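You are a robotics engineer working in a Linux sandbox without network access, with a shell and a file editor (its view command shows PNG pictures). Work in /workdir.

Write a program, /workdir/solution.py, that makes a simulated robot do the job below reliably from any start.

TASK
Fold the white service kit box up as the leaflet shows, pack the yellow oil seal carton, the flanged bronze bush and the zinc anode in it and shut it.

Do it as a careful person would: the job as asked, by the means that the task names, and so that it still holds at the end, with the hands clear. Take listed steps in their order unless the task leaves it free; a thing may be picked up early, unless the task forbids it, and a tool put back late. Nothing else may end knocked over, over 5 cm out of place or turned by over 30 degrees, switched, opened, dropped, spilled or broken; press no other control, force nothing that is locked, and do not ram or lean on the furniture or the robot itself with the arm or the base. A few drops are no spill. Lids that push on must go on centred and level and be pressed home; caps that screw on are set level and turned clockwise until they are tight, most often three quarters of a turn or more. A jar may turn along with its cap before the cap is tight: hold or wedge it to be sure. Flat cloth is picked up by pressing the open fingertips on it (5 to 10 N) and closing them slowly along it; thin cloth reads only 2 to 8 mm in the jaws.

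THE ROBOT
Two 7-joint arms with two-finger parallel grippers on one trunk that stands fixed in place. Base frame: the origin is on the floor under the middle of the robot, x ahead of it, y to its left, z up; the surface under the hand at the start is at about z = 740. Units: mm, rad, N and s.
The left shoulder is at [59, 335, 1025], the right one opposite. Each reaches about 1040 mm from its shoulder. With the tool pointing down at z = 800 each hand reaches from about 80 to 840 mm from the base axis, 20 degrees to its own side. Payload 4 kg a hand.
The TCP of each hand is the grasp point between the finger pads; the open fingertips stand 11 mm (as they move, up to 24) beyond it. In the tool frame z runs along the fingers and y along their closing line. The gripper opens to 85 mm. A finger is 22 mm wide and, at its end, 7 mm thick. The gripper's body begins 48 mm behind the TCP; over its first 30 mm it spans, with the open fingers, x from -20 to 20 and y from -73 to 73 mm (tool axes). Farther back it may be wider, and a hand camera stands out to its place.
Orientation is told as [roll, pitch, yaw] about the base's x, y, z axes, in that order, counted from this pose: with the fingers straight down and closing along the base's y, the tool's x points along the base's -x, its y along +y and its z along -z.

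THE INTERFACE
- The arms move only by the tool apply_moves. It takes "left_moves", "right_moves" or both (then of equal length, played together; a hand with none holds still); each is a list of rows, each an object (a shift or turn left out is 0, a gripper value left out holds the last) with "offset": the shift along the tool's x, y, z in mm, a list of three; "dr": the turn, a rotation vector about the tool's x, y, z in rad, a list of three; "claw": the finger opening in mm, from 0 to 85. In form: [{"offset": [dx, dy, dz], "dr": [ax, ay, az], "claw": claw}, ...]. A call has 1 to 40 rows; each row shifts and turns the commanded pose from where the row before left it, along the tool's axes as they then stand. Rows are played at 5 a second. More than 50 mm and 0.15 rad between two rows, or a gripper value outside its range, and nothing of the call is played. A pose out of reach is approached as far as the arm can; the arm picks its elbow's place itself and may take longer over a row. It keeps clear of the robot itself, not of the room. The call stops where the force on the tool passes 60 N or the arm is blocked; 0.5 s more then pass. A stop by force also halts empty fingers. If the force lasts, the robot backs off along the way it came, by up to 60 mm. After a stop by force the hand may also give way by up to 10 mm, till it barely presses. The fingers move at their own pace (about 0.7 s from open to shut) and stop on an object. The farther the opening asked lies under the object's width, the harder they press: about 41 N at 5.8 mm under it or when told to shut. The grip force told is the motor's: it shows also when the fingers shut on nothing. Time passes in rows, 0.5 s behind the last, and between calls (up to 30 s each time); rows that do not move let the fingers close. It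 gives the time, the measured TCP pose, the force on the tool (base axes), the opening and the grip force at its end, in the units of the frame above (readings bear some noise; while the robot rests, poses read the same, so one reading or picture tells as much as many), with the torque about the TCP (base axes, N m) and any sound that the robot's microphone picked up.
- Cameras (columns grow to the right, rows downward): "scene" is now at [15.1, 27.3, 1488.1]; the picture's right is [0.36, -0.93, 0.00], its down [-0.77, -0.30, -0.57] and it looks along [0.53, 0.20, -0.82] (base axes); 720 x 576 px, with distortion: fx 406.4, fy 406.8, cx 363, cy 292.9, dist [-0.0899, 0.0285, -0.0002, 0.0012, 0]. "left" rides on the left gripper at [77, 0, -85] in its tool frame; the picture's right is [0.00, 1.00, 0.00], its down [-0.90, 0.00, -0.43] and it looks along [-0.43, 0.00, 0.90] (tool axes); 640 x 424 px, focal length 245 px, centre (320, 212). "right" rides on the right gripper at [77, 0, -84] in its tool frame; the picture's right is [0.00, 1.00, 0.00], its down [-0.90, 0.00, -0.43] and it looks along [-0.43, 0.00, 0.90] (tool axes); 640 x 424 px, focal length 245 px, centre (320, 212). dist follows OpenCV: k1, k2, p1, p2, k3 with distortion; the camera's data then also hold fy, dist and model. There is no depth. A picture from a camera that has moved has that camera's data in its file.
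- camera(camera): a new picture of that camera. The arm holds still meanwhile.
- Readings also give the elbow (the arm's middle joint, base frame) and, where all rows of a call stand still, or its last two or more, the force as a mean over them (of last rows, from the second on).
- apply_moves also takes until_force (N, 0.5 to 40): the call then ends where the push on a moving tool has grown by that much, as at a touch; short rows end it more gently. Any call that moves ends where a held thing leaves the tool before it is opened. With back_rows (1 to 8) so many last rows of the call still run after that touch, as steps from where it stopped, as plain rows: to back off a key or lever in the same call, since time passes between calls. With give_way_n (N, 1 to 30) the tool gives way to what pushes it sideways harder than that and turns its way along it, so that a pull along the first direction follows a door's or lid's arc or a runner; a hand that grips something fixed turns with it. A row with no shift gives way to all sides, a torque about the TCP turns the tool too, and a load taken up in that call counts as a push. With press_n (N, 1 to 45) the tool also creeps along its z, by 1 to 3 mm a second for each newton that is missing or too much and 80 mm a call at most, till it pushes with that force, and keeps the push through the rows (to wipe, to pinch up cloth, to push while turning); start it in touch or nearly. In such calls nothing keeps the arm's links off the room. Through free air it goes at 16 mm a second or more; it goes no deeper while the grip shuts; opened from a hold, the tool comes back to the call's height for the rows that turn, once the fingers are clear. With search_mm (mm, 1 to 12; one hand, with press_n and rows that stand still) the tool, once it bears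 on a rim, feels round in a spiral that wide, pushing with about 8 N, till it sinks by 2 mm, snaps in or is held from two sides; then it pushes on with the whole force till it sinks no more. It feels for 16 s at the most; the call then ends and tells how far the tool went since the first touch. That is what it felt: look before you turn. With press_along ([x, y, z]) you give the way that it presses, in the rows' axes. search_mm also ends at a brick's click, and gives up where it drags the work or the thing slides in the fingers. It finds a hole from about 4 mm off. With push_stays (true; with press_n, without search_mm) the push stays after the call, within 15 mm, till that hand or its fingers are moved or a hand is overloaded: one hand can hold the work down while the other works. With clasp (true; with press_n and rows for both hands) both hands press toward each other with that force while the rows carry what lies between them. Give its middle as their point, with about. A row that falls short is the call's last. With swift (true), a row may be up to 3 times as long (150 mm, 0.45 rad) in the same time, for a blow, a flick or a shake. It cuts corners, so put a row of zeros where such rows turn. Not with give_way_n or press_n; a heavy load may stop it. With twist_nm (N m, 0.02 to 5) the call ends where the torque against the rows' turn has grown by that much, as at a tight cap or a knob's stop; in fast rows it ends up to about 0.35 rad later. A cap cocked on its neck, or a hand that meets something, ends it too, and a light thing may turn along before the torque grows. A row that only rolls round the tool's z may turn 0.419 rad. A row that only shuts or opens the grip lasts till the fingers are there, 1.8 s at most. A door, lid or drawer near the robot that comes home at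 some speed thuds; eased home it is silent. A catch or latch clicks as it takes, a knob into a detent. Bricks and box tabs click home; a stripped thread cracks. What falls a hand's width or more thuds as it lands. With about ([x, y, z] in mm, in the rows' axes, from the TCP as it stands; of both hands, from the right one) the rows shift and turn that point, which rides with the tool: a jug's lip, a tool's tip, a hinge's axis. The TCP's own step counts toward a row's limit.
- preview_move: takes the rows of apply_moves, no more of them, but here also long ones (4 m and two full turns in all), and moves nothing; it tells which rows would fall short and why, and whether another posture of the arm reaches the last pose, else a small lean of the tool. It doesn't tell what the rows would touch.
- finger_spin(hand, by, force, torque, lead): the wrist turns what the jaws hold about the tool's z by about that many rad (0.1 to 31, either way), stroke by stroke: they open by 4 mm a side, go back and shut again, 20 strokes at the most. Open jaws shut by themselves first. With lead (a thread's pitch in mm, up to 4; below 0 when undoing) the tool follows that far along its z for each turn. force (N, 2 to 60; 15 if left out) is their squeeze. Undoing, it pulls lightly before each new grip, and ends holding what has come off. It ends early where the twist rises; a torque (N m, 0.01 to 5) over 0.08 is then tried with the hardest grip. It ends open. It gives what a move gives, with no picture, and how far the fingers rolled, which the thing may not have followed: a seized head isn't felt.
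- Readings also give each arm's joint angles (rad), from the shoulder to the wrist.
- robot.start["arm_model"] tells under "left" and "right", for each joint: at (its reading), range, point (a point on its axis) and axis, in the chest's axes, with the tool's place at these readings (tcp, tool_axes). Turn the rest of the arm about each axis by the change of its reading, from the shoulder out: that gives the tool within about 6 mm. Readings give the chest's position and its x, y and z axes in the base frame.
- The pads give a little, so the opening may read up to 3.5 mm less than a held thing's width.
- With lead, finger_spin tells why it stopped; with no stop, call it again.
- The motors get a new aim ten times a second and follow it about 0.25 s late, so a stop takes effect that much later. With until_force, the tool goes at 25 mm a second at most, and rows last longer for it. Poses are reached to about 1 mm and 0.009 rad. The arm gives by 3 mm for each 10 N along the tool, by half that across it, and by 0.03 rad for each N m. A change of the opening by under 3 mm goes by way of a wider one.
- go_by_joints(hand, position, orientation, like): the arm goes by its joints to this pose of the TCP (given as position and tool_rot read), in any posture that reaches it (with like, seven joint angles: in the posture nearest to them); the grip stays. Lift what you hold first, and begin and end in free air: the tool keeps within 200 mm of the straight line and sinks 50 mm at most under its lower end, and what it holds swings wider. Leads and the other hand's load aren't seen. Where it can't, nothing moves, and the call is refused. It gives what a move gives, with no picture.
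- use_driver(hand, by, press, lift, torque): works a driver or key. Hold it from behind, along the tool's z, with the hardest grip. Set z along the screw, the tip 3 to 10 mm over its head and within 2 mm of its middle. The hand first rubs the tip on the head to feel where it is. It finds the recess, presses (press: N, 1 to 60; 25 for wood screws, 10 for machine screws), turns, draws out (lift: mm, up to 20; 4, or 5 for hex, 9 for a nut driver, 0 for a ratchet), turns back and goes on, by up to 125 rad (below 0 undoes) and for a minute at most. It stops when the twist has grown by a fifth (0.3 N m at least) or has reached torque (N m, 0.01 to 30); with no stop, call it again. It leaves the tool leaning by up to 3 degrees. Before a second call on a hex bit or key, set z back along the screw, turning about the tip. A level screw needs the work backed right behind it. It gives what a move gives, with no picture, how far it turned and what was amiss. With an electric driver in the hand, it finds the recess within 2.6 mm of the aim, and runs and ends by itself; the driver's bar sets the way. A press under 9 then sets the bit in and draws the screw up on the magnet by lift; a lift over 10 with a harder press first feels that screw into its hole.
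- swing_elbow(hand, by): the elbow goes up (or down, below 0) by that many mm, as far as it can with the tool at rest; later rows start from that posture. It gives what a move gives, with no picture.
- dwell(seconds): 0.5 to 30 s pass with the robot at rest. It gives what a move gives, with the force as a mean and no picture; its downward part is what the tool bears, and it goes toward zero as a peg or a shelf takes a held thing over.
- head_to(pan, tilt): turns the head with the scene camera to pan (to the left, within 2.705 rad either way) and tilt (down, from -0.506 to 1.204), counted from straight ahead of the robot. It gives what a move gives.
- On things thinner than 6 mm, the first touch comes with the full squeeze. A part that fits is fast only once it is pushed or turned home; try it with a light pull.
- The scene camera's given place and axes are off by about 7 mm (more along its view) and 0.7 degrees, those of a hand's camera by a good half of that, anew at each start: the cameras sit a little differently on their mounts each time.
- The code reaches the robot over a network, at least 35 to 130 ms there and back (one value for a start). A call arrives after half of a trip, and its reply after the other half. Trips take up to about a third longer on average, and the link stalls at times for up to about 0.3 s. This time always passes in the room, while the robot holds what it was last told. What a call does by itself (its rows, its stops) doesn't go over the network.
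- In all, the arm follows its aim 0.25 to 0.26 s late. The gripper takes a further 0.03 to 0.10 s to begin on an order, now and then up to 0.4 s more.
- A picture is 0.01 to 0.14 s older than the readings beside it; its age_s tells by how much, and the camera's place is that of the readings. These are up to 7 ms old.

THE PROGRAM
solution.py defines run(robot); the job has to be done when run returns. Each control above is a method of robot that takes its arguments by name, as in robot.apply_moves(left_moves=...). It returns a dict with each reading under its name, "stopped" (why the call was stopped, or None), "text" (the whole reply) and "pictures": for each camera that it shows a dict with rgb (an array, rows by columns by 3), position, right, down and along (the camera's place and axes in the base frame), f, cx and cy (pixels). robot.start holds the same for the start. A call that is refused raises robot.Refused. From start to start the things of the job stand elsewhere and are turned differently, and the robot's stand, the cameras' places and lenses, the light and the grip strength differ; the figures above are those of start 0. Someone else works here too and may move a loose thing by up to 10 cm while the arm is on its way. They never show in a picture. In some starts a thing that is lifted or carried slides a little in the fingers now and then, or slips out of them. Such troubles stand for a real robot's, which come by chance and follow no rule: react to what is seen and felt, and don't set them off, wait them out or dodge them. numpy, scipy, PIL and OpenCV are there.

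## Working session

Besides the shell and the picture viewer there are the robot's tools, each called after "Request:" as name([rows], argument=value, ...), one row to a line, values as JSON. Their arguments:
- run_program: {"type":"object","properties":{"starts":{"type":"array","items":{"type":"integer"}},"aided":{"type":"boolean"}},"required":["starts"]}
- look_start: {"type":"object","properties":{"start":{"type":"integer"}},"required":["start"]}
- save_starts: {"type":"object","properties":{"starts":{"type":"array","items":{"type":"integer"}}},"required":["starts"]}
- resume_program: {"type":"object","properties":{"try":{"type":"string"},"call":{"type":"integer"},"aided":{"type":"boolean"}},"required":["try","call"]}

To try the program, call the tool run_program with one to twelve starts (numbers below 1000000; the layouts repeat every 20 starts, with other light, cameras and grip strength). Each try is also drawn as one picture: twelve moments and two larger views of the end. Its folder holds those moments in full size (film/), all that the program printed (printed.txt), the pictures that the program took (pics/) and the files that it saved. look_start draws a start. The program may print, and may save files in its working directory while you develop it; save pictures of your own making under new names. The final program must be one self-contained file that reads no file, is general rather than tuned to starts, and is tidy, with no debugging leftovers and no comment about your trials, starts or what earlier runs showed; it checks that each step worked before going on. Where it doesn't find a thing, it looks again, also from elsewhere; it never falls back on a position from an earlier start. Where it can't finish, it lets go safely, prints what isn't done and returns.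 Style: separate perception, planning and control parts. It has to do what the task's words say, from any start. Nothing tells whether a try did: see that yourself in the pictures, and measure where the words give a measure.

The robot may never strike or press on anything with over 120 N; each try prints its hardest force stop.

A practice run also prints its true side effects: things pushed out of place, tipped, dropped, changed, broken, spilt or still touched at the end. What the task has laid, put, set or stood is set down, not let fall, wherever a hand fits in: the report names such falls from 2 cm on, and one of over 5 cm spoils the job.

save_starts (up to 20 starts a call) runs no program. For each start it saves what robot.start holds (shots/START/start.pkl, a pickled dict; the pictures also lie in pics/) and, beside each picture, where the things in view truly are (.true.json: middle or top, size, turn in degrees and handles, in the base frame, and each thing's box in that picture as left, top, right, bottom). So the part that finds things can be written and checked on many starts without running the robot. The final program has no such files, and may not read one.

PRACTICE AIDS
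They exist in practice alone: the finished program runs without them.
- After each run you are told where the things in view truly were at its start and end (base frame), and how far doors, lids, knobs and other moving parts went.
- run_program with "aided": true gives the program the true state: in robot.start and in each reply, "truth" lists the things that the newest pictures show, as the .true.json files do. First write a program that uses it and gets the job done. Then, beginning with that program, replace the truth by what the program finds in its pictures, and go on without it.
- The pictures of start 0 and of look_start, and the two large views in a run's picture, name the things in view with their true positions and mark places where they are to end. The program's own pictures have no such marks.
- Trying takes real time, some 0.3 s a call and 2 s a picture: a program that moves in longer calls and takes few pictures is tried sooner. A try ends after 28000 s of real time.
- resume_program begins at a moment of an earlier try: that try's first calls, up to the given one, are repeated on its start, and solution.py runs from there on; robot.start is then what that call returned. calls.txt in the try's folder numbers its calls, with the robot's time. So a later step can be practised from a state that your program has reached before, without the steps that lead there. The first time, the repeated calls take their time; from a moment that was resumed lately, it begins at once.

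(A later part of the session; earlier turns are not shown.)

```bash
cd /workdir; ls; wc -l src/*; cat src/a_model.py; cat dev/build.sh
```

```text
dev
pics
runs
shots
solution.py
src
src_041
src_042
start0
  202 src/a_model.py
  380 src/b_see.py
  516 src/c_plan.py
  199 src/d_control.py
  534 src/e_job.py
 1831 total
"""Folds the roll-end service kit box, packs three parts in it and shuts it.

The file has five parts: the model of the box, perception, planning, control and the job.
Lengths are in mm, forces in N and angles in degrees. The box's own frame has its origin on
the bench under the middle of the floor, U towards the lid, V to the left and Z up.
"""
import itertools
import re
from collections.abc import Callable
from contextlib import suppress
from dataclasses import dataclass, replace
from functools import cached_property, partial

import cv2
import numpy as np
from scipy.ndimage import map_coordinates
from scipy.spatial.transform import Rotation

# ======================================================================================
# Model
# ======================================================================================

U, V, Z = np.eye(3)
HANDS = ("left", "right")
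SIDE = {"left": 1, "right": -1}
OTHER = {"left": "right", "right": "left"}

BENCH_Z = 740.0
CARD = 2.6
HALF = CARD / 2
FLOOR_U, FLOOR_V = 64.1, 101.6
WALL, WALL_TOP, INNER_WALL = 43.1, 7.0, 42.0
EAR_U = 60.6
LID, LID_V, WING, FLAP = 117.6, 97.0, 34.5, 35.2
LID_U = FLOOR_U + WALL
FLAP_U = LID_U + LID
RIDGE_U = -FLOOR_U + WALL_TOP / 2
RIM_Z = WALL + CARD


def vec(*values):
    return np.array(values, float)


def turn(vector):
    """Rotation matrix for a rotation vector given in degrees."""
    return cv2.Rodrigues(np.radians(np.asarray(vector, float)))[0]


def swung(out, angle):
    """Direction and inner normal of a panel that lay along `out` and is folded by `angle`."""
    c, s = np.cos(np.radians(angle)), np.sin(np.radians(angle))
    return c * out + s * Z, c * Z - s * out


def wrapped(angle, period=360.0):
    return (angle + period / 2) % period - period / 2


@dataclass(frozen=True)
class Place:
    """A frame that lies on the bench."""
    x: float = 0.0
    y: float = 0.0
    yaw: float = 0.0

    @property
    def axes(self):
        return turn(self.yaw * Z)

    def world(self, points):
        return np.asarray(points, float) @ self.axes.T + (self.x, self.y, BENCH_Z)

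    def local(self, points):
        return (np.asarray(points, float) - (self.x, self.y, BENCH_Z)) @ self.axes

    def towards(self, other, share):
        return Place(self.x + share * (other.x - self.x), self.y + share * (other.y - self.y),
                     self.yaw + share * wrapped(other.yaw - self.yaw))

    def distance(self, other):
        return float(np.hypot(other.x - self.x, other.y - self.y))

    def near(self, other, distance, angle):
        return self.distance(other) < distance and abs(wrapped(other.yaw - self.yaw)) < angle


BASE = Place()


@dataclass(frozen=True)
class Panel:
    """A stiff piece of the blank. Its outline starts and ends on the crease to its parent."""
    parent: str
    out: np.ndarray
    outline: np.ndarray


def _panel(parent, out, start, profile, centre=0.0):
    """`profile` lists (distance from the crease, position along it) for each corner."""
    along = V if out[0] else U
    corners = [(start + depth) * out + (centre + place) * along + HALF * Z for depth, place in profile]
    return Panel(parent, out, np.array(corners))


def _strip(depth, half, far_half=None):
    far_half = far_half or half
    return [(0, -half), (depth, -far_half), (depth, far_half), (0, half)]


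def _blank():
    panels = {
        "floor": _panel("", U, -FLOOR_U, _strip(2 * FLOOR_U, FLOOR_V)),
        "front wall": _panel("floor", -U, FLOOR_U, _strip(WALL, 102.5)),
        "wall top": _panel("front wall", -U, LID_U, _strip(WALL_TOP, 98)),
        "inner wall": _panel("wall top", -U, LID_U + WALL_TOP, _strip(INNER_WALL, 98, 96)),
        "back wall": _panel("floor", U, FLOOR_U, _strip(WALL, 101)),
        "lid": _panel("back wall", U, LID_U, _strip(LID, LID_V)),
        "flap": _panel("lid", U, FLAP_U, _strip(FLAP, 92, 82)),
    }
    wing = [(0, 6.6), (6, 7.6), (14, 13), (21, 20.6), (28, 31.4), (WING, 46), (WING, 98), (0, 110)]
    for hand, s in SIDE.items():
        side = f"{hand} side"
        panels[side] = _panel("floor", s * V, FLOOR_V, _strip(WALL, EAR_U))
        for end, out, length in (("front", -U, 55.4), ("back", U, 49.4)):
            ear = [(0, 104), (length, 104), (length, 133), (length - 18, 143), (0, 143)]
            panels[f"{hand} {end} ear"] = _panel(side, out, EAR_U, [(d, s * v) for d, v in ear])
        panels[f"{hand} wing"] = _panel("lid", s * V, LID_V, wing, LID_U)
    return panels


PANELS = _blank()
FLAT = {name: 0.0 for name in PANELS if name != "floor"}


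def fold_up(shape):
    """Rotation and shift of every panel in the box's frame, given the angle of every crease."""
    moves = {"floor": (np.eye(3), np.zeros(3))}
    for name, panel in PANELS.items():
        if panel.parent:
            rotation, shift = moves[panel.parent]
            crease = panel.outline[0]
            own = turn(shape[name] * vec(panel.out[1], -panel.out[0], 0))
            moves[name] = rotation @ own, rotation @ (crease - own @ crease) + shift
    return moves


def slab(name, moves):
    """Corners of both faces of a folded panel."""
    rotation, shift = moves[name]
    outline = PANELS[name].outline
    return np.vstack([outline + HALF * Z, outline - HALF * Z]) @ rotation.T + shift


@dataclass(frozen=True)
class Box:
    """Where the box stands and how far each crease is folded."""
    place: Place
    shape: dict

    def folded(self, angles):
        return replace(self, shape={**self.shape, **angles})

    @cached_property
    def solids(self):
        moves = fold_up(self.shape)
        return [slab(name, moves) for name in PANELS]


@dataclass(frozen=True)
class Part:
    """A thing to pack. Its colour is a range each of hue, saturation and brightness (bench = 1),
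    and its solids are the pieces of it that show that colour."""
    name: str
    colour: tuple
    solids: tuple
    grip: float
    symmetry: int
    spot: tuple


def _block(length, width, height):
    return np.array(list(itertools.product((-length / 2, length / 2), (-width / 2, width / 2), (CARD, CARD + height))))


def _cylinder(diameter, height):
    return np.array([turn(angle * Z) @ (diameter / 2, 0, z) for angle in range(0, 360, 20) for z in (CARD, CARD + height)])


PARTS = (
    Part("oil seal carton", ((33, 66), (0.25, 2), (0.5, 9)), (_block(54, 54, 18),), 54, 90, (2, 58)),
    Part("bronze bush", ((5, 33), (0.25, 2), (0.35, 9)), (_cylinder(41, 4), _cylinder(32, 22)), 32, 15, (16, -5)),
    Part("zinc anode", ((160, 270), (0.025, 0.18), (0.45, 1.9)), (_block(55, 29, 18)[1::2],), 30, 180, (-12, -52)),
)
TRAY_COLOUR = ((195, 250), (0.25, 2), (0.1, 9))
BENCH_COLOUR = np.array([0.82, 1.0, 0.91])


class Setback(Exception):
    """A step did not go as planned."""


#!/bin/bash
# build.sh final | build.sh AID FIRST LAST [extra.py]
cd /workdir
cat src/a_model.py src/b_see.py src/c_plan.py src/d_control.py src/e_job.py > solution.py
if [ "$1" != final ]; then
  echo -e "\nAID, FIRST, LAST, RESUME = $1, $2, $3, None" >> solution.py
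  cat dev/hook.py >> solution.py
  [ -n "$4" ] && cat $4 >> solution.py
fi
python3 -c "exec(open('/workdir/solution.py').read())" && wc -l solution.py
```

```bash
cd /workdir; cat src/c_plan.py
```

```text
# ======================================================================================
# Planning
# ======================================================================================

SHOULDER = {hand: vec(60, 335 * s, 1025) for hand, s in SIDE.items()}
WRIST = 333.0
FINGERTIPS = np.array([[x, y, z] for x in (-11, 11) for y, z in ((-6, 0), (6, 0), (-11.5, 6), (11.5, 6))], float)
NO_PUSH = np.zeros(3)
CLEAR_Z = 72.0
BENCH_PUSH = 4.0


@dataclass(frozen=True)
class Stance:
    """How a hand is turned: its spin about the vertical and the wrist's lean to the back and left."""
    spin: float
    back: float = 0.0
    left: float = 0.0

    @property
    def axes(self):
        return turn(self.back * V) @ turn(-self.left * U) @ turn(self.spin * Z)

    def extent(self, direction):
        """How far the closed fingertips stand out from their middle in this direction."""
        return float(np.max(FINGERTIPS @ self.axes.T @ direction))

    def at(self, tip, opening=0.0, push=NO_PUSH, claw=None):
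        return Pose(np.asarray(tip, float), self.axes, opening, push, opening if claw is None else claw)

    def against(self, point, direction, force):
        """Closed fingertips pressing on a face at `point`."""
        return self.at(point - direction * self.extent(direction), push=force * direction)


@dataclass(frozen=True)
class Pose:
    """The middle between the fingertips, the hand's turn, the gap of the fingers and their push."""
    tip: np.ndarray
    axes: np.ndarray
    opening: float
    push: np.ndarray
    claw: float

    def shifted(self, by):
        return replace(self, tip=self.tip + by, push=NO_PUSH)

    def raised_to(self, z):
        return self.shifted(Z * max(0.0, z - self.tip[2]))

    def pushing(self, push):
        return replace(self, push=push)

    def opened(self, claw):
        """The same place for the hand's body, with the fingers told another gap."""
        return replace(self, claw=min(85.0, claw))

    def moved(self, own_frame, frame):
        """This pose, given in its own frame, as seen in another."""
        rotation = frame.axes.T @ own_frame.axes
        return replace(self, tip=frame.local(own_frame.world(self.tip)), axes=rotation @ self.axes, push=rotation @ self.push)


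def upright(hand):
    return Stance(180 * SIDE[hand])


def parked(hand, spin=None, z=130.0, opening=0.0):
    """Beside the box and out of the scene camera's view of it."""
    return Stance(180 * SIDE[hand] if spin is None else spin).at((40, 215 * SIDE[hand], z), opening)


def aside(hand):
    """In the base frame, out of the scene camera's view of the bench."""
    return upright(hand).at((380, 480 * SIDE[hand], 300), 85)


ASIDE_JOINTS = {"left": [-0.33, 0.12, 0.1, 1.72, 0.0, 1.3, 0.46], "right": [-0.55, 0.12, -0.13, 1.71, 0.0, 1.3, 0.41]}


def survey_poses(place):
    """Poses in the base frame from which each hand's camera sees the blank from two opposite sides."""
    middle = np.clip(BASE.local(place.world(50 * U)), (400, 90, 170), (500, 170, 170))
    return [{"left": Stance(270).at(middle + 130 * V, 85), "right": Stance(-270).at(middle - 130 * V, 85)},
            {"left": Stance(90).at(middle + 20 * V, 85), "right": Stance(-180).at(middle - 260 * V, 85)},
            {"left": Stance(180).at(middle + 260 * V, 85), "right": Stance(-90).at(middle - 20 * V, 85)}]


# ---- Where to work and how to get the box there ----

BENCH_MIDDLE = Place(480, 50)
EASIEST = Place(420, 140)


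def reach_margin(hand, tips):
    """How far the wrist over these fingertips stays within its reach and off the other shoulder."""
    own, other = (np.linalg.norm(tips + WRIST * Z - SHOULDER[name], axis=-1) for name in (hand, OTHER[hand]))
    return np.min([own - 245, 725 - own, other - 200], axis=0)


def filled(*corners, spacing=25.0):
    """Points that cover a shape which is symmetric about U, given the corners of its left half."""
    us, vs = np.array(corners, float).T
    stations = np.union1d(us, np.arange(us[0], us[-1], spacing))
    return np.array([(u, across, 0) for u, v in zip(stations, np.interp(stations, us, vs))
                     for across in np.linspace(-v, v, int(2 * v / spacing) + 2)])


@dataclass(frozen=True, eq=False)
class Stage:
    """What some steps need of the box's place: free room, points within each arm's reach, and
    so much bench in front of the floor."""
    room: np.ndarray
    reaches: dict
    support: float

    def merit(self, bench, xs, ys, yaw):
        def spread(points):
            return Place(0, 0, yaw).world(points) + np.stack([xs, ys, 0 * xs], axis=-1)[..., None, :]

        room = bench.clearance(spread(self.room)).min(axis=-1)
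        support = spread([(-FLOOR_U - self.support, v, 0) for v in (-FLOOR_V, FLOOR_V)])[..., 0].min(axis=-1) - bench.edge
        reach = np.min([reach_margin(hand, spread([(u, v, 0) for u, v in tips])).min(axis=-1)
                        for hand, tips in self.reaches.items()], axis=0)
        return (np.interp(room, [0, 1, 10, 30], [-150, -30, 0, 6]) + np.interp(support, [-80, -15, 0, 20], [-300, -40, 0, 4])
                + np.interp(reach, [-100, 0, 25, 70], [-300, -30, 0, 8])
                - 0.02 * np.hypot(xs - EASIEST.x, ys - EASIEST.y) - 0.4 * abs(yaw) - 3 * max(0, abs(yaw) - 16))

    def best_place(self, bench):
        xs, ys = (grid.ravel() for grid in np.meshgrid(np.arange(300.0, 541, 5), np.arange(0.0, 381, 10)))
        options = []
        for yaw in range(-15, 16, 5):
            merit = self.merit(bench, xs, ys, yaw)
            best = int(np.argmax(merit))
            options.append((merit[best], Place(xs[best], ys[best], yaw)))
        return max(options, key=lambda option: option[0])[1]

    def loss(self, bench, place, best):
        return self.merit(bench, *vec(best.x, best.y), best.yaw) - self.merit(bench, *vec(place.x, place.y), place.yaw)


WALL_STAGE = Stage(filled((-195, 135), (-110, 160), (-20, 180), (20, 180), (110, 160), (205, 138), (264, 86)),
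                   {"left": [(-45, 140), (-78, 66), (96, 134), (0, 165), (96, 60)],
                    "right": [(-190, -20), (-140, -120), (96, -134), (96, -60), (0, -165)]}, 20)
LID_STAGE = Stage(filled((-80, 125), (60, 130), (140, 168), (205, 168), (270, 100), (312, 65)),
                  {"left": [(286, 15), (177, 150), (-100, 15)], "right": [(177, -150), (177, -70), (2, 58), (-146, -184)]}, 10)
PACK_STAGE = Stage(filled((-80, 125), (200, 125), (250, 60)),
                   {"left": [(230, 15), (-100, 15)], "right": [(115, -130), (2, 58), (-146, -184)]}, 10)


@dataclass(frozen=True)
class Clasp:
    """Two opposite edges between which the closed hands can slide the box, as long as its
    creases lie within the given angles."""
    middle: np.ndarray
    axis: np.ndarray
    half_span: float
    creases: dict

    def suits(self, shape):
        return all(low < shape[name] < high for name, (low, high) in self.creases.items())

    def pose(self, hand, gap=0.0, force=0.0, above=None):
        outwards = SIDE[hand] * self.axis
        push = -force * outwards - BENCH_PUSH * Z * (self.middle[2] == 0)
        pose = upright(hand).at(self.middle + (self.half_span + gap) * outwards, push=push)
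        return pose if above is None else pose.raised_to(above)

    def usable(self, bench, places):
        usable = np.ones(len(places), bool)
        for hand in HANDS:
            tips = np.array([place.world(self.pose(hand, 4).tip) for place in places])
            camera_sticks_out = SIDE[hand] * self.axis[0] > 0
            usable &= (reach_margin(hand, tips) > 5) & (bench.clearance(tips) > (34 if camera_sticks_out else 21))
            usable &= (tips[:, 0] > bench.edge + 8) | (self.middle[2] > 10)
        return usable


def _lying(*names):
    return dict.fromkeys(names, (-8, 8))


CLASPS = (
    *(Clasp(vec(u, 0, 0), V, FLOOR_V + WALL + 6, _lying("left side", "right side")) for u in (0, 40, -40)),
    Clasp(vec(-20, 0, 28), V, FLOOR_V + HALF + 11.5, {"inner wall": (75, 110)}),
    Clasp(vec(177, 0, 0), V, LID_V + WING + 6, _lying("left wing", "right wing", "back wall")),
    Clasp(vec(52, 0, 0), U, 208 + 11, _lying("front wall", "back wall", "flap")),
)


def next_stroke(bench, box, goal):
    """The clasp and the places with which to begin the best way to `goal`. Such a way slides to
    where there is room to turn, turns and slides on, and may change its clasp between."""
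    clasps = [clasp for clasp in CLASPS if clasp.suits(box.shape)]
    outline = BASE.local(Rim.placed(replace(box, place=BASE), RIM.points[::4], RIM.owners[::4]))

    def route(x, y):
        stops = [box.place, Place(x, y, box.place.yaw), Place(x, y, goal.yaw), goal]
        places = stops[:1]
        for a, b in zip(stops, stops[1:]):
            count = int(np.ceil(max(a.distance(b) / 14, abs(wrapped(b.yaw - a.yaw)) / 4)))
            places += [a.towards(b, (index + 1) / count) for index in range(count)]
        return places

    def rated(places):
        usable = np.array([clasp.usable(bench, places) for clasp in clasps])
        strokes, done = [], 0
        while (runs := np.cumprod(usable[:, done:], axis=1).sum(axis=1)).max() > 1:
            strokes.append((clasps[np.argmax(runs)], places[done:done + runs.max()]))
            done += runs.max() - 1
        room = bench.clearance(np.array([place.world(outline) for place in places])).min(axis=1)
        inside = np.array([place.x for place in places]) - bench.edge
        cost = (len(places) + 8 * len(strokes) + 20 * (len(places) - 1 - done)
                + np.interp(room, [0, 6, 20], [40, 4, 0]).sum() + 2 * np.maximum(50 - inside, 0).sum())
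        return cost, strokes

    turning_spots = [(box.place.x, box.place.y)] + [(goal.x + dx, goal.y + dy) for dx in range(-60, 91, 30) for dy in range(-90, 121, 30)]
    ways = [way for way in (rated(route(x, y)) for x, y in turning_spots if clasps) if way[1]]
    if not ways:
        raise Setback("the box offers no edges to slide it by")
    return min(ways, key=lambda way: way[0])[1][0]


# ---- Sides, wings and flap ----

@dataclass(frozen=True)
class Hold:
    """A hand that pins the box to the bench and leans against the other hand's push."""
    hand: str
    spot: tuple
    stance: Stance
    push: np.ndarray

    @property
    def pose(self):
        return self.stance.against(vec(*self.spot, CARD), -Z, 0)


@dataclass(frozen=True)
class Fold:
    """A panel that a closed hand lifts off the bench by its edge and then bends past upright, so
    that it springs back to its `rest`: the least angle that will do, and the usual one."""
    panel: str
    hand: str
    hinge: np.ndarray
    out: np.ndarray
    depth: float
    stiffness: float
    edge_push: float
    overbend: float
    last_push: float
    rest: tuple
    hold: Hold
    viewpoint: tuple

    @property
    def stance(self):
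        return upright(self.hand)

    @property
    def flank(self):
        """Half the width of the fingertips towards the panel: at their end and farther up."""
        return (11.0, 11.0) if self.out[0] else (6.0, 11.5)

    def outside(self, gap, z):
        return self.stance.at((self.hinge + self.out * (self.depth + self.flank[0] + gap)) * (1, 1, 0) + Z * z)

    def on_edge(self, angle, extra=0.0):
        along, normal = swung(self.out, angle)
        tip = self.hinge + (self.depth - extra) * along - HALF * normal + self.flank[0] * self.out
        lift = np.interp(angle, [0, 5, 15], [-BENCH_PUSH, self.stiffness / 3, self.stiffness])
        return self.stance.at(tip, push=lift * normal - self.edge_push * along)

    def lift(self, extra):
        return [self.on_edge(angle, extra) for angle in np.arange(0, 61, 5)]

    def behind(self, angle, force, preload=0.0):
        along, normal = swung(self.out, angle)
        overlap = np.interp(angle, [90, 130], [0.3, 0.18]) * self.depth
        tip = self.hinge + self.flank[1] * self.out - HALF * normal
        if angle <= 90:
            tip = tip + self.depth * along - overlap * Z
        else:
            tip = tip + (self.depth - overlap) * along
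            tip = tip - normal * ((tip - self.hinge) @ normal + HALF + self.stance.extent(normal))
        return self.stance.at(np.maximum(tip, (-np.inf, -np.inf, 2)), push=force * normal - preload * along)

    def bend(self, top):
        return [self.behind(angle, np.interp(angle, [18, 32, 130, 146], [0, self.stiffness, self.stiffness, self.last_push]),
                            np.interp(angle, [25, 60], [2 * self.stiffness - 6, 0]))
                for angle in np.linspace(18, top, 20)]

    def let_go(self, top):
        unloaded = self.behind(top, 0)
        away = unloaded.shifted(14 * self.out + 28 * Z)
        return [unloaded, away, away.raised_to(CLEAR_Z), self.stance.at(self.viewpoint)]


def side_fold(hand):
    s = SIDE[hand]
    hold = Hold(OTHER[hand], (0, -45 * s), Stance(-180 * s, left=-12 * s), 4 * s * V - 36 * Z)
    return Fold(f"{hand} side", hand, vec(0, s * FLOOR_V, HALF), s * V, WALL, 3.6, 16, 153, 13, (78, 88), hold, (0, 162 * s, CLEAR_Z))


def wing_fold(hand):
    s = SIDE[hand]
    hold = Hold(OTHER[hand], (172, -45 * s), Stance(-180 * s, left=-12 * s), 4 * s * V - 36 * Z)
    return Fold(f"{hand} wing", hand, vec(177, s * LID_V, HALF), s * V, WING, 4.2, 16, 152, 5, (85, 91), hold, (177, 150 * s, CLEAR_Z))


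FLAP_FOLD = Fold("flap", "left", vec(FLAP_U, 15, HALF), U, FLAP, 7.0, 20, 100, 7, (44, 58),
                 Hold("right", (165, -20), Stance(-270, left=-25), 6 * U - 40 * Z), (215, 110, 85))


# ---- Ears ----

def ear_push(hand, end, angle):
    """The fingertips low against the outer face of an ear that is swung in by `angle`."""
    s, f = SIDE[hand], {"front": -1, "back": 1}[end]
    c, n = np.cos(np.radians(angle)), np.sin(np.radians(angle))
    along, normal = f * c * U - s * n * V, -f * n * U - s * c * V
    stance = Stance(180 * s, np.interp(angle, [20, 75], [10, 0]) * (f < 0), s * np.interp(angle, [50, 100], [6, 0]))
    return stance.against(vec(f * EAR_U, s * 102.2, 9) + 36 * along - HALF * normal, normal, 1.4)


def ear_paths(hand, end, start):
    """The way down beside the ear, the way that bends it and the way out again."""
    bend = [ear_push(hand, end, angle) for angle in np.linspace(start, 160, 18)]
    beside = bend[0].shifted(22 * SIDE[hand] * V)
    back = [ear_push(hand, end, angle).pushing(NO_PUSH) for angle in (135, 110, 85, 62)]
    return [beside.raised_to(CLEAR_Z), beside], bend + bend[-1:] * 14, back + [back[-1].raised_to(CLEAR_Z)]


def side_nudge(hand):
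    """Sets a side upright again after its ears have levered it outwards."""
    fold = side_fold(hand)
    outside = fold.stance.at(140 * fold.out + 31 * Z)
    return ([outside.raised_to(CLEAR_Z), outside], [fold.behind(angle, 2) for angle in np.linspace(60, 95, 4)],
            [outside, outside.raised_to(CLEAR_Z)])


# ---- The front wall, which rolls over the ears and locks into the floor ----

ROLLER = Stance(-270)
FRONT_HINGE = vec(-FLOOR_U, -20, HALF)
FRONT_LOOKOUT = ROLLER.at((-60, -130, CLEAR_Z))
FRONT_LIFT_HOLD = Hold("left", (-20, 30), Stance(180, 15, 12), -4 * V - 36 * Z)
FRONT_ROLL_HOLD = Hold("left", (28, 35), Stance(180, 15, 12), -4 * U - 33 * Z)


def is_rolled(box):
    """The front wall stays upright only while the inner wall is caught behind it."""
    return box.shape["front wall"] > 72


def front_edge(angle, extra=0.0):
    """The fingertips against the right edge of the front's strip, lifting it by friction."""
    along, normal = swung(-U, angle)
    tip = vec(-FLOOR_U, -108 + extra, HALF) + 76 * along - HALF * normal
    return ROLLER.at(tip, push=13 * V + np.interp(angle, [0, 5, 15], [-BENCH_PUSH, 1.2, 3.5]) * normal)


def on_strip(wall, top=0.0, inner=0.0, distance=INNER_WALL):
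    """A point on the inner wall's outer face and its inward normal, for these three crease angles."""
    point = FRONT_HINGE
    for length, angle in ((WALL, wall), (WALL_TOP, wall + top), (distance, wall + top + inner)):
        along, normal = swung(-U, angle)
        point = point + length * along
    return point - HALF * normal, normal


def front_fork(wall, top, opening=5.0, force=0.0):
    """The fingers loosely round the strip, down to the crease on top of the front wall."""
    tip = FRONT_HINGE + WALL * swung(-U, wall)[0] + 1.5 * swung(-U, wall + top)[0]
    return Stance(-270, back=wall + top - 90, left=-6).at(tip, opening, -force * Z)


def front_scoop(wall, top, inner):
    """The way down round the strip with open fingers, and the way that stands it up between them."""
    if wall + top + inner > 55:
        crease, end = front_fork(wall, top).tip, on_strip(wall, top, inner)[0]
        entry = ROLLER.at(((crease[0] + end[0]) / 2, crease[1], crease[2] + 2), abs(crease[0] - end[0]) + 32)
        return entry, [front_fork(wall, 90 - wall, 30)] + [front_fork(wall, 90 - wall)] * 3 + [front_fork(75, 15)] * 6
    stance, poses = Stance(-270, back=-8), []
    for angle in np.linspace(max(10, wall - 5), 62, 9):
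        end, normal = on_strip(angle)
        pad = np.maximum(end - np.interp(angle, [30, 60], [14, 22]) * stance.axes @ Z, (-np.inf, -np.inf, 2))
        push = 3.2 * normal - np.interp(angle, [10, 15, 30, 62], [0, 7, 7, 0]) * swung(-U, angle)[0]
        poses.append(stance.at(pad + 35 * stance.axes @ -V, 70, push))
    return poses[0].shifted(-10 * U), poses + [front_fork(60, 22, 30)] + [front_fork(58, 30)] * 3


def front_curl():
    """Creases the top of the wall over the inner fingertip, and the way out again."""
    bend = [front_fork(wall, top, force=7) for wall, top in ((50, 45), (40, 64), (30, 85))]
    opened = front_fork(45, 55, 40)
    return bend, [front_fork(45, 55)] + [opened] * 3 + [opened.shifted(65 * opened.axes @ Z)]


def front_roll_in():
    """The inner finger raises the wall by the strip and swings the strip in, while the outer one
    comes down behind the wall and backs it."""
    def straddling(angles, distance, force, outer, lean):
        stance = Stance(-270, back=-lean)
        point, normal = on_strip(*angles, distance)
        across, up = stance.axes @ -V, stance.axes @ Z
        corners = np.array([0 * up, 6 * across, 11.5 * across + 6 * up])
        pad = point - corners[np.argmax(corners @ normal)]
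        opening = np.clip((pad[0] - outer) / across[0], 0, 46)
        return stance.at(pad - across * opening / 2, opening, force * (normal if normal[0] > 0 else normal[2] * Z))

    stages = [((14, 44, 2), 32, 0, -200, 5), ((33, 46, 2), 32, 1, -200, 5), ((56, 56, 4), 31, 3, -200, 9),
              ((76, 68, 7), 29, 4, -100, 12), ((84, 74, 9), 29, 5, -80, 14), ((88, 82, 11), 30, 6, -70, 14)]
    stages += [((89, 92, 16), 32, 7, -66, 12)] * 3 + [((89, 96, 28), 35, 7, -66, 8)] * 3
    swing = [((89, 96, 40), 36, 7, -66, 5), ((89, 96, 52), 37, 7, -66, 2), ((89, 96, 62), 37, 5, -66, 0)]
    return [straddling(*stage) for stage in stages], [straddling(*stage) for stage in swing for _ in range(3)]


def front_pinch(tilt=0.0, push=NO_PUSH):
    """Both walls between the fingers, tilted about the front wall's foot."""
    stance = Stance(-270, back=tilt)
    tip = FRONT_HINGE + turn(tilt * V) @ vec(WALL_TOP / 2, 0, 8)
    return stance.at(tip, 10, push, claw=0)


def on_ridge(stance, v):
    return stance.against(vec(RIDGE_U, v, RIM_Z), -Z, 0)


# ---- The lid ----

LID_RAISE_HOLD = Hold("right", (-20, -25), Stance(-15, -15, -20), -25 * Z)
RIDGE_STANCE = Stance(-15, -15, -20)
BLOCKER = Stance(-180, 6, -25)
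ROUND_THE_BOX = [Stance(-15, 0, -20).at((-70, -170, 110)), Stance(-90, 0, -20).at((0, -200, 110)), BLOCKER.at((90, -150, 110))]
LID_PRESS = Stance(270).at((-38, 0, RIM_Z + 0.3))
LID_LOOKOUTS = {"left": Stance(270).at((80, 200, 190), 85), "right": Stance(-90, 0, -25).at((-20, -215, 110), 85)}


def on_lid(wall, lid, distance):
    """A point on the lid's outer face and its inward normal."""
    along, normal = swung(U, wall + lid)
    return vec(FLOOR_U, 0, HALF) + WALL * swung(U, wall)[0] + distance * along - HALF * normal, normal


def flap_grip(wall, opening=0.0, pull=0.0, back_off=0.0):
    """The fingers round the standing flap while the back wall is raised by `wall`."""
    point, normal = on_lid(wall, 0, LID + pull)
    stance = Stance(270, back=-np.interp(wall, [15, 80], [0, 35]))
    return stance.at(point + HALF * normal + 20 * V + stance.axes @ Z * (13 + back_off), opening)


def lid_push(wall, lid, inset, opening, tilt=0.0, force=1.5):
    """The far finger on the lid, `inset` from the flap's crease; the near one in front of the flap."""
    point, normal = on_lid(wall, lid, LID - inset)
    point = point + U * inset * max(0.0, normal[2])
    return Stance(270, back=-tilt).at(point + 15 * V - turn(-tilt * V) @ U * opening / 2, opening, force * normal)


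def lid_swing(start, end):
    """Pushes the lid from one pair of angles of the back wall and the lid to another."""
    count = 2 + int(np.abs(np.subtract(end, start)).sum() / 10)
    return [lid_push(wall, lid, np.interp(wall, [35, 90], [28, 15]), 70) for wall, lid in np.linspace(start, end, count)]


def lid_tuck():
    """The near finger draws the flap in behind the front wall, and the far one lowers the lid."""
    stages = [(66, 24, 3, 1), (66, 32, 6, 3), (66, 40, 9, 5), (66, 46, 10, 7), (70, 45, 10, 7), (74, 44, 10, 7), (78, 43, 10, 7)]
    poses = []
    for lid, inset, tilt, force in stages:
        pose = lid_push(90, lid, inset, 46, tilt)
        poses += [pose.pushing(pose.push + force * U)] * 2
    blocks = [back_block(force) for *_, force in stages for _ in range(2)]
    return poses + [lid_push(90, 78, 43, 46, 10, 0)], blocks + [back_block()]


def back_block(force=0.0):
    return BLOCKER.against(vec(FLOOR_U + HALF + 1.5, 10, 22), -U, force)


# ---- The parts ----

GRASP_Z = 10.0
HOVER_Z = 85.0
PACKER = Stance(-90)
OVER_THE_BOX = PACKER.at((0, -20, 130), 85)


def grasp_pose(part, place, obstacles):
    """The right hand shut on a part, turned so that its fingers keep clear of these points and
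    leant where the arm would not reach; all in the base frame."""
    tip = vec(place.x, place.y, GRASP_Z)
    span = SHOULDER["right"][:2] - tip[:2]
    length = np.linalg.norm(span)
    lean = np.degrees(np.arcsin(np.clip((length - np.clip(length, 275, 685)) / WRIST, -0.35, 0.35))) * span / length

    def merit(spin):
        fingers = tip[:2] + np.outer((1, -1), turn(spin * Z)[:2, 1]) * (part.grip / 2 + 15)
        room = np.linalg.norm(fingers[:, None] - obstacles[:, :2], axis=-1).min()
        return min(room, 35) - 0.03 * abs(spin + 90)

    spins = wrapped(place.yaw + np.arange(0, 180, part.symmetry) + 90, 180) - 90
    return Stance(max(spins, key=merit), *lean).at(tip, part.grip, claw=0)


def carry_path(part, grasp):
    """Up, round the open lid and over the walls to the part's spot."""
    u, v, _ = grasp.tip
    stops = [(0, np.copysign(215, v)), part.spot] if u > 40 and abs(v) > FLOOR_V else [part.spot]
    return [grasp.raised_to(CLEAR_Z)] + [PACKER.at((*stop, CLEAR_Z), part.grip, claw=0) for stop in stops]


def lies_inside(part, place, box):
    """Whether a part at `place` stands on the box's floor."""
    u, v, _ = box.place.local(place.world(np.zeros(3)))
    return abs(u) < FLOOR_U - part.grip / 2 + 4 and abs(v) < FLOOR_V - part.grip / 2 + 4
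```

```bash
cd /workdir; cat src/d_control.py
```

```text
# ======================================================================================
# Control
# ======================================================================================

DOWN = np.diag([-1.0, 1.0, -1.0])
ROW_TURN = 0.14
ROWS_PER_CALL = 40
JOINT_GIVE = 1e-6 * np.diag([0.96, 1.16, 1.06, 0.79, 0.21, 1.56, 0.0])
TOOL_GIVE = np.diag([0.18, 0.18, 0.28])


def finger_reach(opening):
    """How far the fingertips stand beyond the TCP."""
    return np.sqrt(57.5 ** 2 - (37 - (85.4 - np.clip(opening, 0, 85)) / 2) ** 2) - 33


def lean_and_spin(hand, rotation):
    """Splits a tool's rotation into a lean and a spin that lies within the wrist's range."""
    up = -rotation[:, 2]
    lean = np.cross(Z, up) / np.sinc(np.arccos(np.clip(up[2], -1, 1)) / np.pi) * 180 / np.pi
    level = turn(lean).T @ rotation @ DOWN
    middle = 135 * SIDE[hand]
    return np.append(lean[:2], middle + wrapped(np.degrees(np.arctan2(level[1, 0], level[0, 0])) - middle))


def rotation_between(first, second):
    return Rotation.from_matrix(first.T @ second).as_rotvec()


class Arms:
    """Plays poses as rows, keeps track of what each hand is told and makes up for the arms' give."""

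    def __init__(self, robot):
        self.robot, self.reading, self.place = robot, robot.start, BASE
        self.aim = {hand: self.measured(hand) for hand in HANDS}
        self.claw = {hand: min(85.0, self.opening(hand)) for hand in HANDS}
        self.clicks = 0

    def measured(self, hand):
        rotation = Rotation.from_euler("xyz", self.reading[f"{hand}_tool_rot"]).as_matrix() @ DOWN
        return np.array(self.reading[f"{hand}_position"], float), rotation

    def opening(self, hand):
        return float(self.reading[f"{hand}_gripper_width"])

    def push(self, hand):
        """The force that the hand exerts, in the box's frame."""
        return -np.array(self.reading[f"{hand}_force"], float) @ self.place.axes

    def pose(self, hand):
        position, rotation = self.measured(hand)
        tip = self.place.local(position + rotation[:, 2] * finger_reach(self.opening(hand)))
        return Pose(tip, self.place.axes.T @ rotation @ DOWN, self.opening(hand), NO_PUSH, self.claw[hand])

    def give(self, hand):
        """The arm's compliance at the TCP in base axes, in mm per N."""
        model = self.robot.start["arm_model"][hand]
        rotation, shift, joints = np.eye(3), np.zeros(3), []
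        for point, axis, at, angle in zip(model["point"], model["axis"], model["at"], self.reading[f"{hand}_joint angles"]):
            point, axis = rotation @ point + shift, rotation @ axis
            joints.append((point, axis))
            own = turn(np.degrees(angle - at) * axis)
            rotation, shift = own @ rotation, own @ (shift - point) + point
        tcp, tool = rotation @ model["tcp"] + shift, self.measured(hand)[1]
        levers = np.array([np.cross(axis, tcp - point) for point, axis in joints])
        return levers.T @ JOINT_GIVE @ levers + tool @ TOOL_GIVE @ tool.T

    def stiffness(self, hand, direction):
        """In N per mm, along a direction in the box's frame."""
        direction = self.place.axes @ direction
        return 1 / (direction @ self.give(hand) @ direction)

    def _target(self, hand, pose):
        rotation = self.place.axes @ pose.axes @ DOWN
        position = self.place.world(pose.tip) - rotation[:, 2] * finger_reach(pose.opening)
        return position + self.give(hand) @ self.place.axes @ pose.push, rotation, float(pose.claw)

    def _subdivided(self, targets, step):
        """Equally long lists of targets, no two of them more than a row apart."""
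        ways = {hand: [] for hand in targets}
        last = {hand: self.aim[hand] for hand in targets}
        for index in range(max(map(len, targets.values()))):
            legs = {}
            for hand, way in targets.items():
                position, rotation, claw = way[min(index, len(way) - 1)]
                legs[hand] = (last[hand][0], position, lean_and_spin(hand, last[hand][1]), lean_and_spin(hand, rotation), claw)
                last[hand] = position, rotation
            count = max(max(np.linalg.norm(b - a) / step, np.radians(np.linalg.norm(d - c)) / ROW_TURN)
                        for a, b, c, d, _ in legs.values())
            count = max(1, int(np.ceil(count - 0.02)))
            for share in np.arange(1, count + 1) / count:
                for hand, (a, b, c, d, claw) in legs.items():
                    x, y, spin = c + share * (d - c)
                    ways[hand].append((a + share * (b - a), turn((x, y, 0)) @ turn(spin * Z) @ DOWN, claw))
        return ways

    def _rows(self, hand, way):
        rows = []
        for position, rotation, claw in way:
            last_position, last_rotation = self.aim[hand]
            rows.append({"offset": ((position - last_position) @ last_rotation).tolist(),
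                         "dr": rotation_between(last_rotation, rotation).tolist(), "claw": claw})
            self.aim[hand], self.claw[hand] = (position, rotation), claw
        return rows

    def _settle(self, hand, lost):
        """Corrects the tracked aim by the reading: fully after a stop, gently in free air."""
        position, rotation = self.measured(hand)
        push = self.place.axes @ self.push(hand)
        aim, aim_rotation = self.aim[hand]
        loaded = np.linalg.norm(push) > 2.5
        if lost or (not loaded and np.linalg.norm(position - aim) > 4):
            self.aim[hand] = position + loaded * self.give(hand) @ push, rotation
        elif not loaded:
            halfway = Rotation.from_rotvec(rotation_between(aim_rotation, rotation) / 2).as_matrix()
            self.aim[hand] = (aim + position) / 2, aim_rotation @ halfway

    def move(self, step=40.0, until_force=None, **paths):
        """Takes each named hand through its poses; returns whether a touch ended the move."""
        targets = {hand: [self._target(hand, pose) for pose in (path if isinstance(path, list) else [path])]
                   for hand, path in paths.items()}
        options = {} if until_force is None else {"until_force": until_force}
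        interruptions = 0
        while any(targets.values()):
            kept = {hand: [(*self.aim[hand], self.claw[hand])] for hand in HANDS}
            ways = self._subdivided(targets, step)
            rows = {f"{hand}_moves": self._rows(hand, way[:ROWS_PER_CALL]) for hand, way in ways.items()}
            self.reading = self.robot.apply_moves(**rows, **options)
            text, stopped = self.reading["text"], self.reading["stopped"]
            self.clicks += text.count("click")
            short = re.search(r"\(row (\d+):.*short by ([\d.]+) mm", text)
            for hand in HANDS:
                if stopped or hand in ways:
                    self._settle(hand, lost=bool(stopped or short))
            if short:
                interruptions += 1
                if float(short[2]) > 8 or interruptions > 4:
                    raise Setback("a pose is out of reach")
                targets = {hand: way[int(short[1]):] for hand, way in ways.items()}
            elif not stopped:
                targets = {hand: way[ROWS_PER_CALL:] for hand, way in ways.items()}
            elif "left the tool" in text and interruptions < 4:
                interruptions += 1
                row = re.search(r"stopped in row (\d+)", text)
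                targets = {**kept, **{hand: way[int(row[1]) - 1 if row else 0:] for hand, way in ways.items()}}
            elif until_force is not None:
                return True
            else:
                raise Setback(f"an arm was stopped: {stopped}")
        return False

    def swing(self, hand, pose, joints):
        """Goes to a pose through free air, in the posture nearest to these joint angles."""
        position, rotation, _ = self._target(hand, pose)
        orientation = Rotation.from_matrix(rotation @ DOWN).as_euler("xyz")
        self.reading = self.robot.go_by_joints(hand=hand, position=position.tolist(), orientation=orientation.tolist(), like=joints)
        self._settle(hand, lost=True)

    def press(self, hand, pose, push):
        """Bears on something at `pose`, straight down at first, until the hand exerts `push`."""
        asked = 0.9 * push[2] * Z
        self.move(8, **{hand: [pose, pose.pushing(asked)]})
        for _ in range(3):
            missing = push - self.push(hand)
            if np.linalg.norm(missing) < 3.5:
                break
            asked = asked + missing
            self.move(8, **{hand: pose.pushing(asked)})

    def ease_off(self, hand, z):
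        """Takes the load off a hand and lifts it straight up to `z`."""
        pose = self.pose(hand)
        self.move(15, **{hand: [pose, pose.shifted(15 * Z)]})
        return pose.raised_to(z)

    def wait(self, seconds):
        self.reading = self.robot.dwell(seconds=seconds)

    def turn_head(self, pan, tilt):
        self.reading = self.robot.head_to(pan=pan, tilt=tilt)

    def picture(self, camera):
        return self.robot.camera(camera=camera)["pictures"][camera]

    def limbs(self, but=None):
        """Spheres that cover the arms."""
        spheres = []
        for hand in HANDS:
            if hand != but:
                position, rotation = self.measured(hand)
                for x, z, radius in ((0, -50, 55), (0, -95, 58), (72, -105, 50), (30, -125, 50)):
                    spheres.append([*(position + rotation @ (x, 0, z)), radius])
                joints = [position - 140 * rotation[:, 2], position - 309 * rotation[:, 2],
                          np.array(self.reading[f"{hand}_elbow"], float), SHOULDER[hand]]
                for a, b, radius in zip(joints, joints[1:], (50, 65, 72)):
                    spheres += [[*centre, radius] for centre in np.linspace(a, b, 10)]
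        return np.array(spheres)
```

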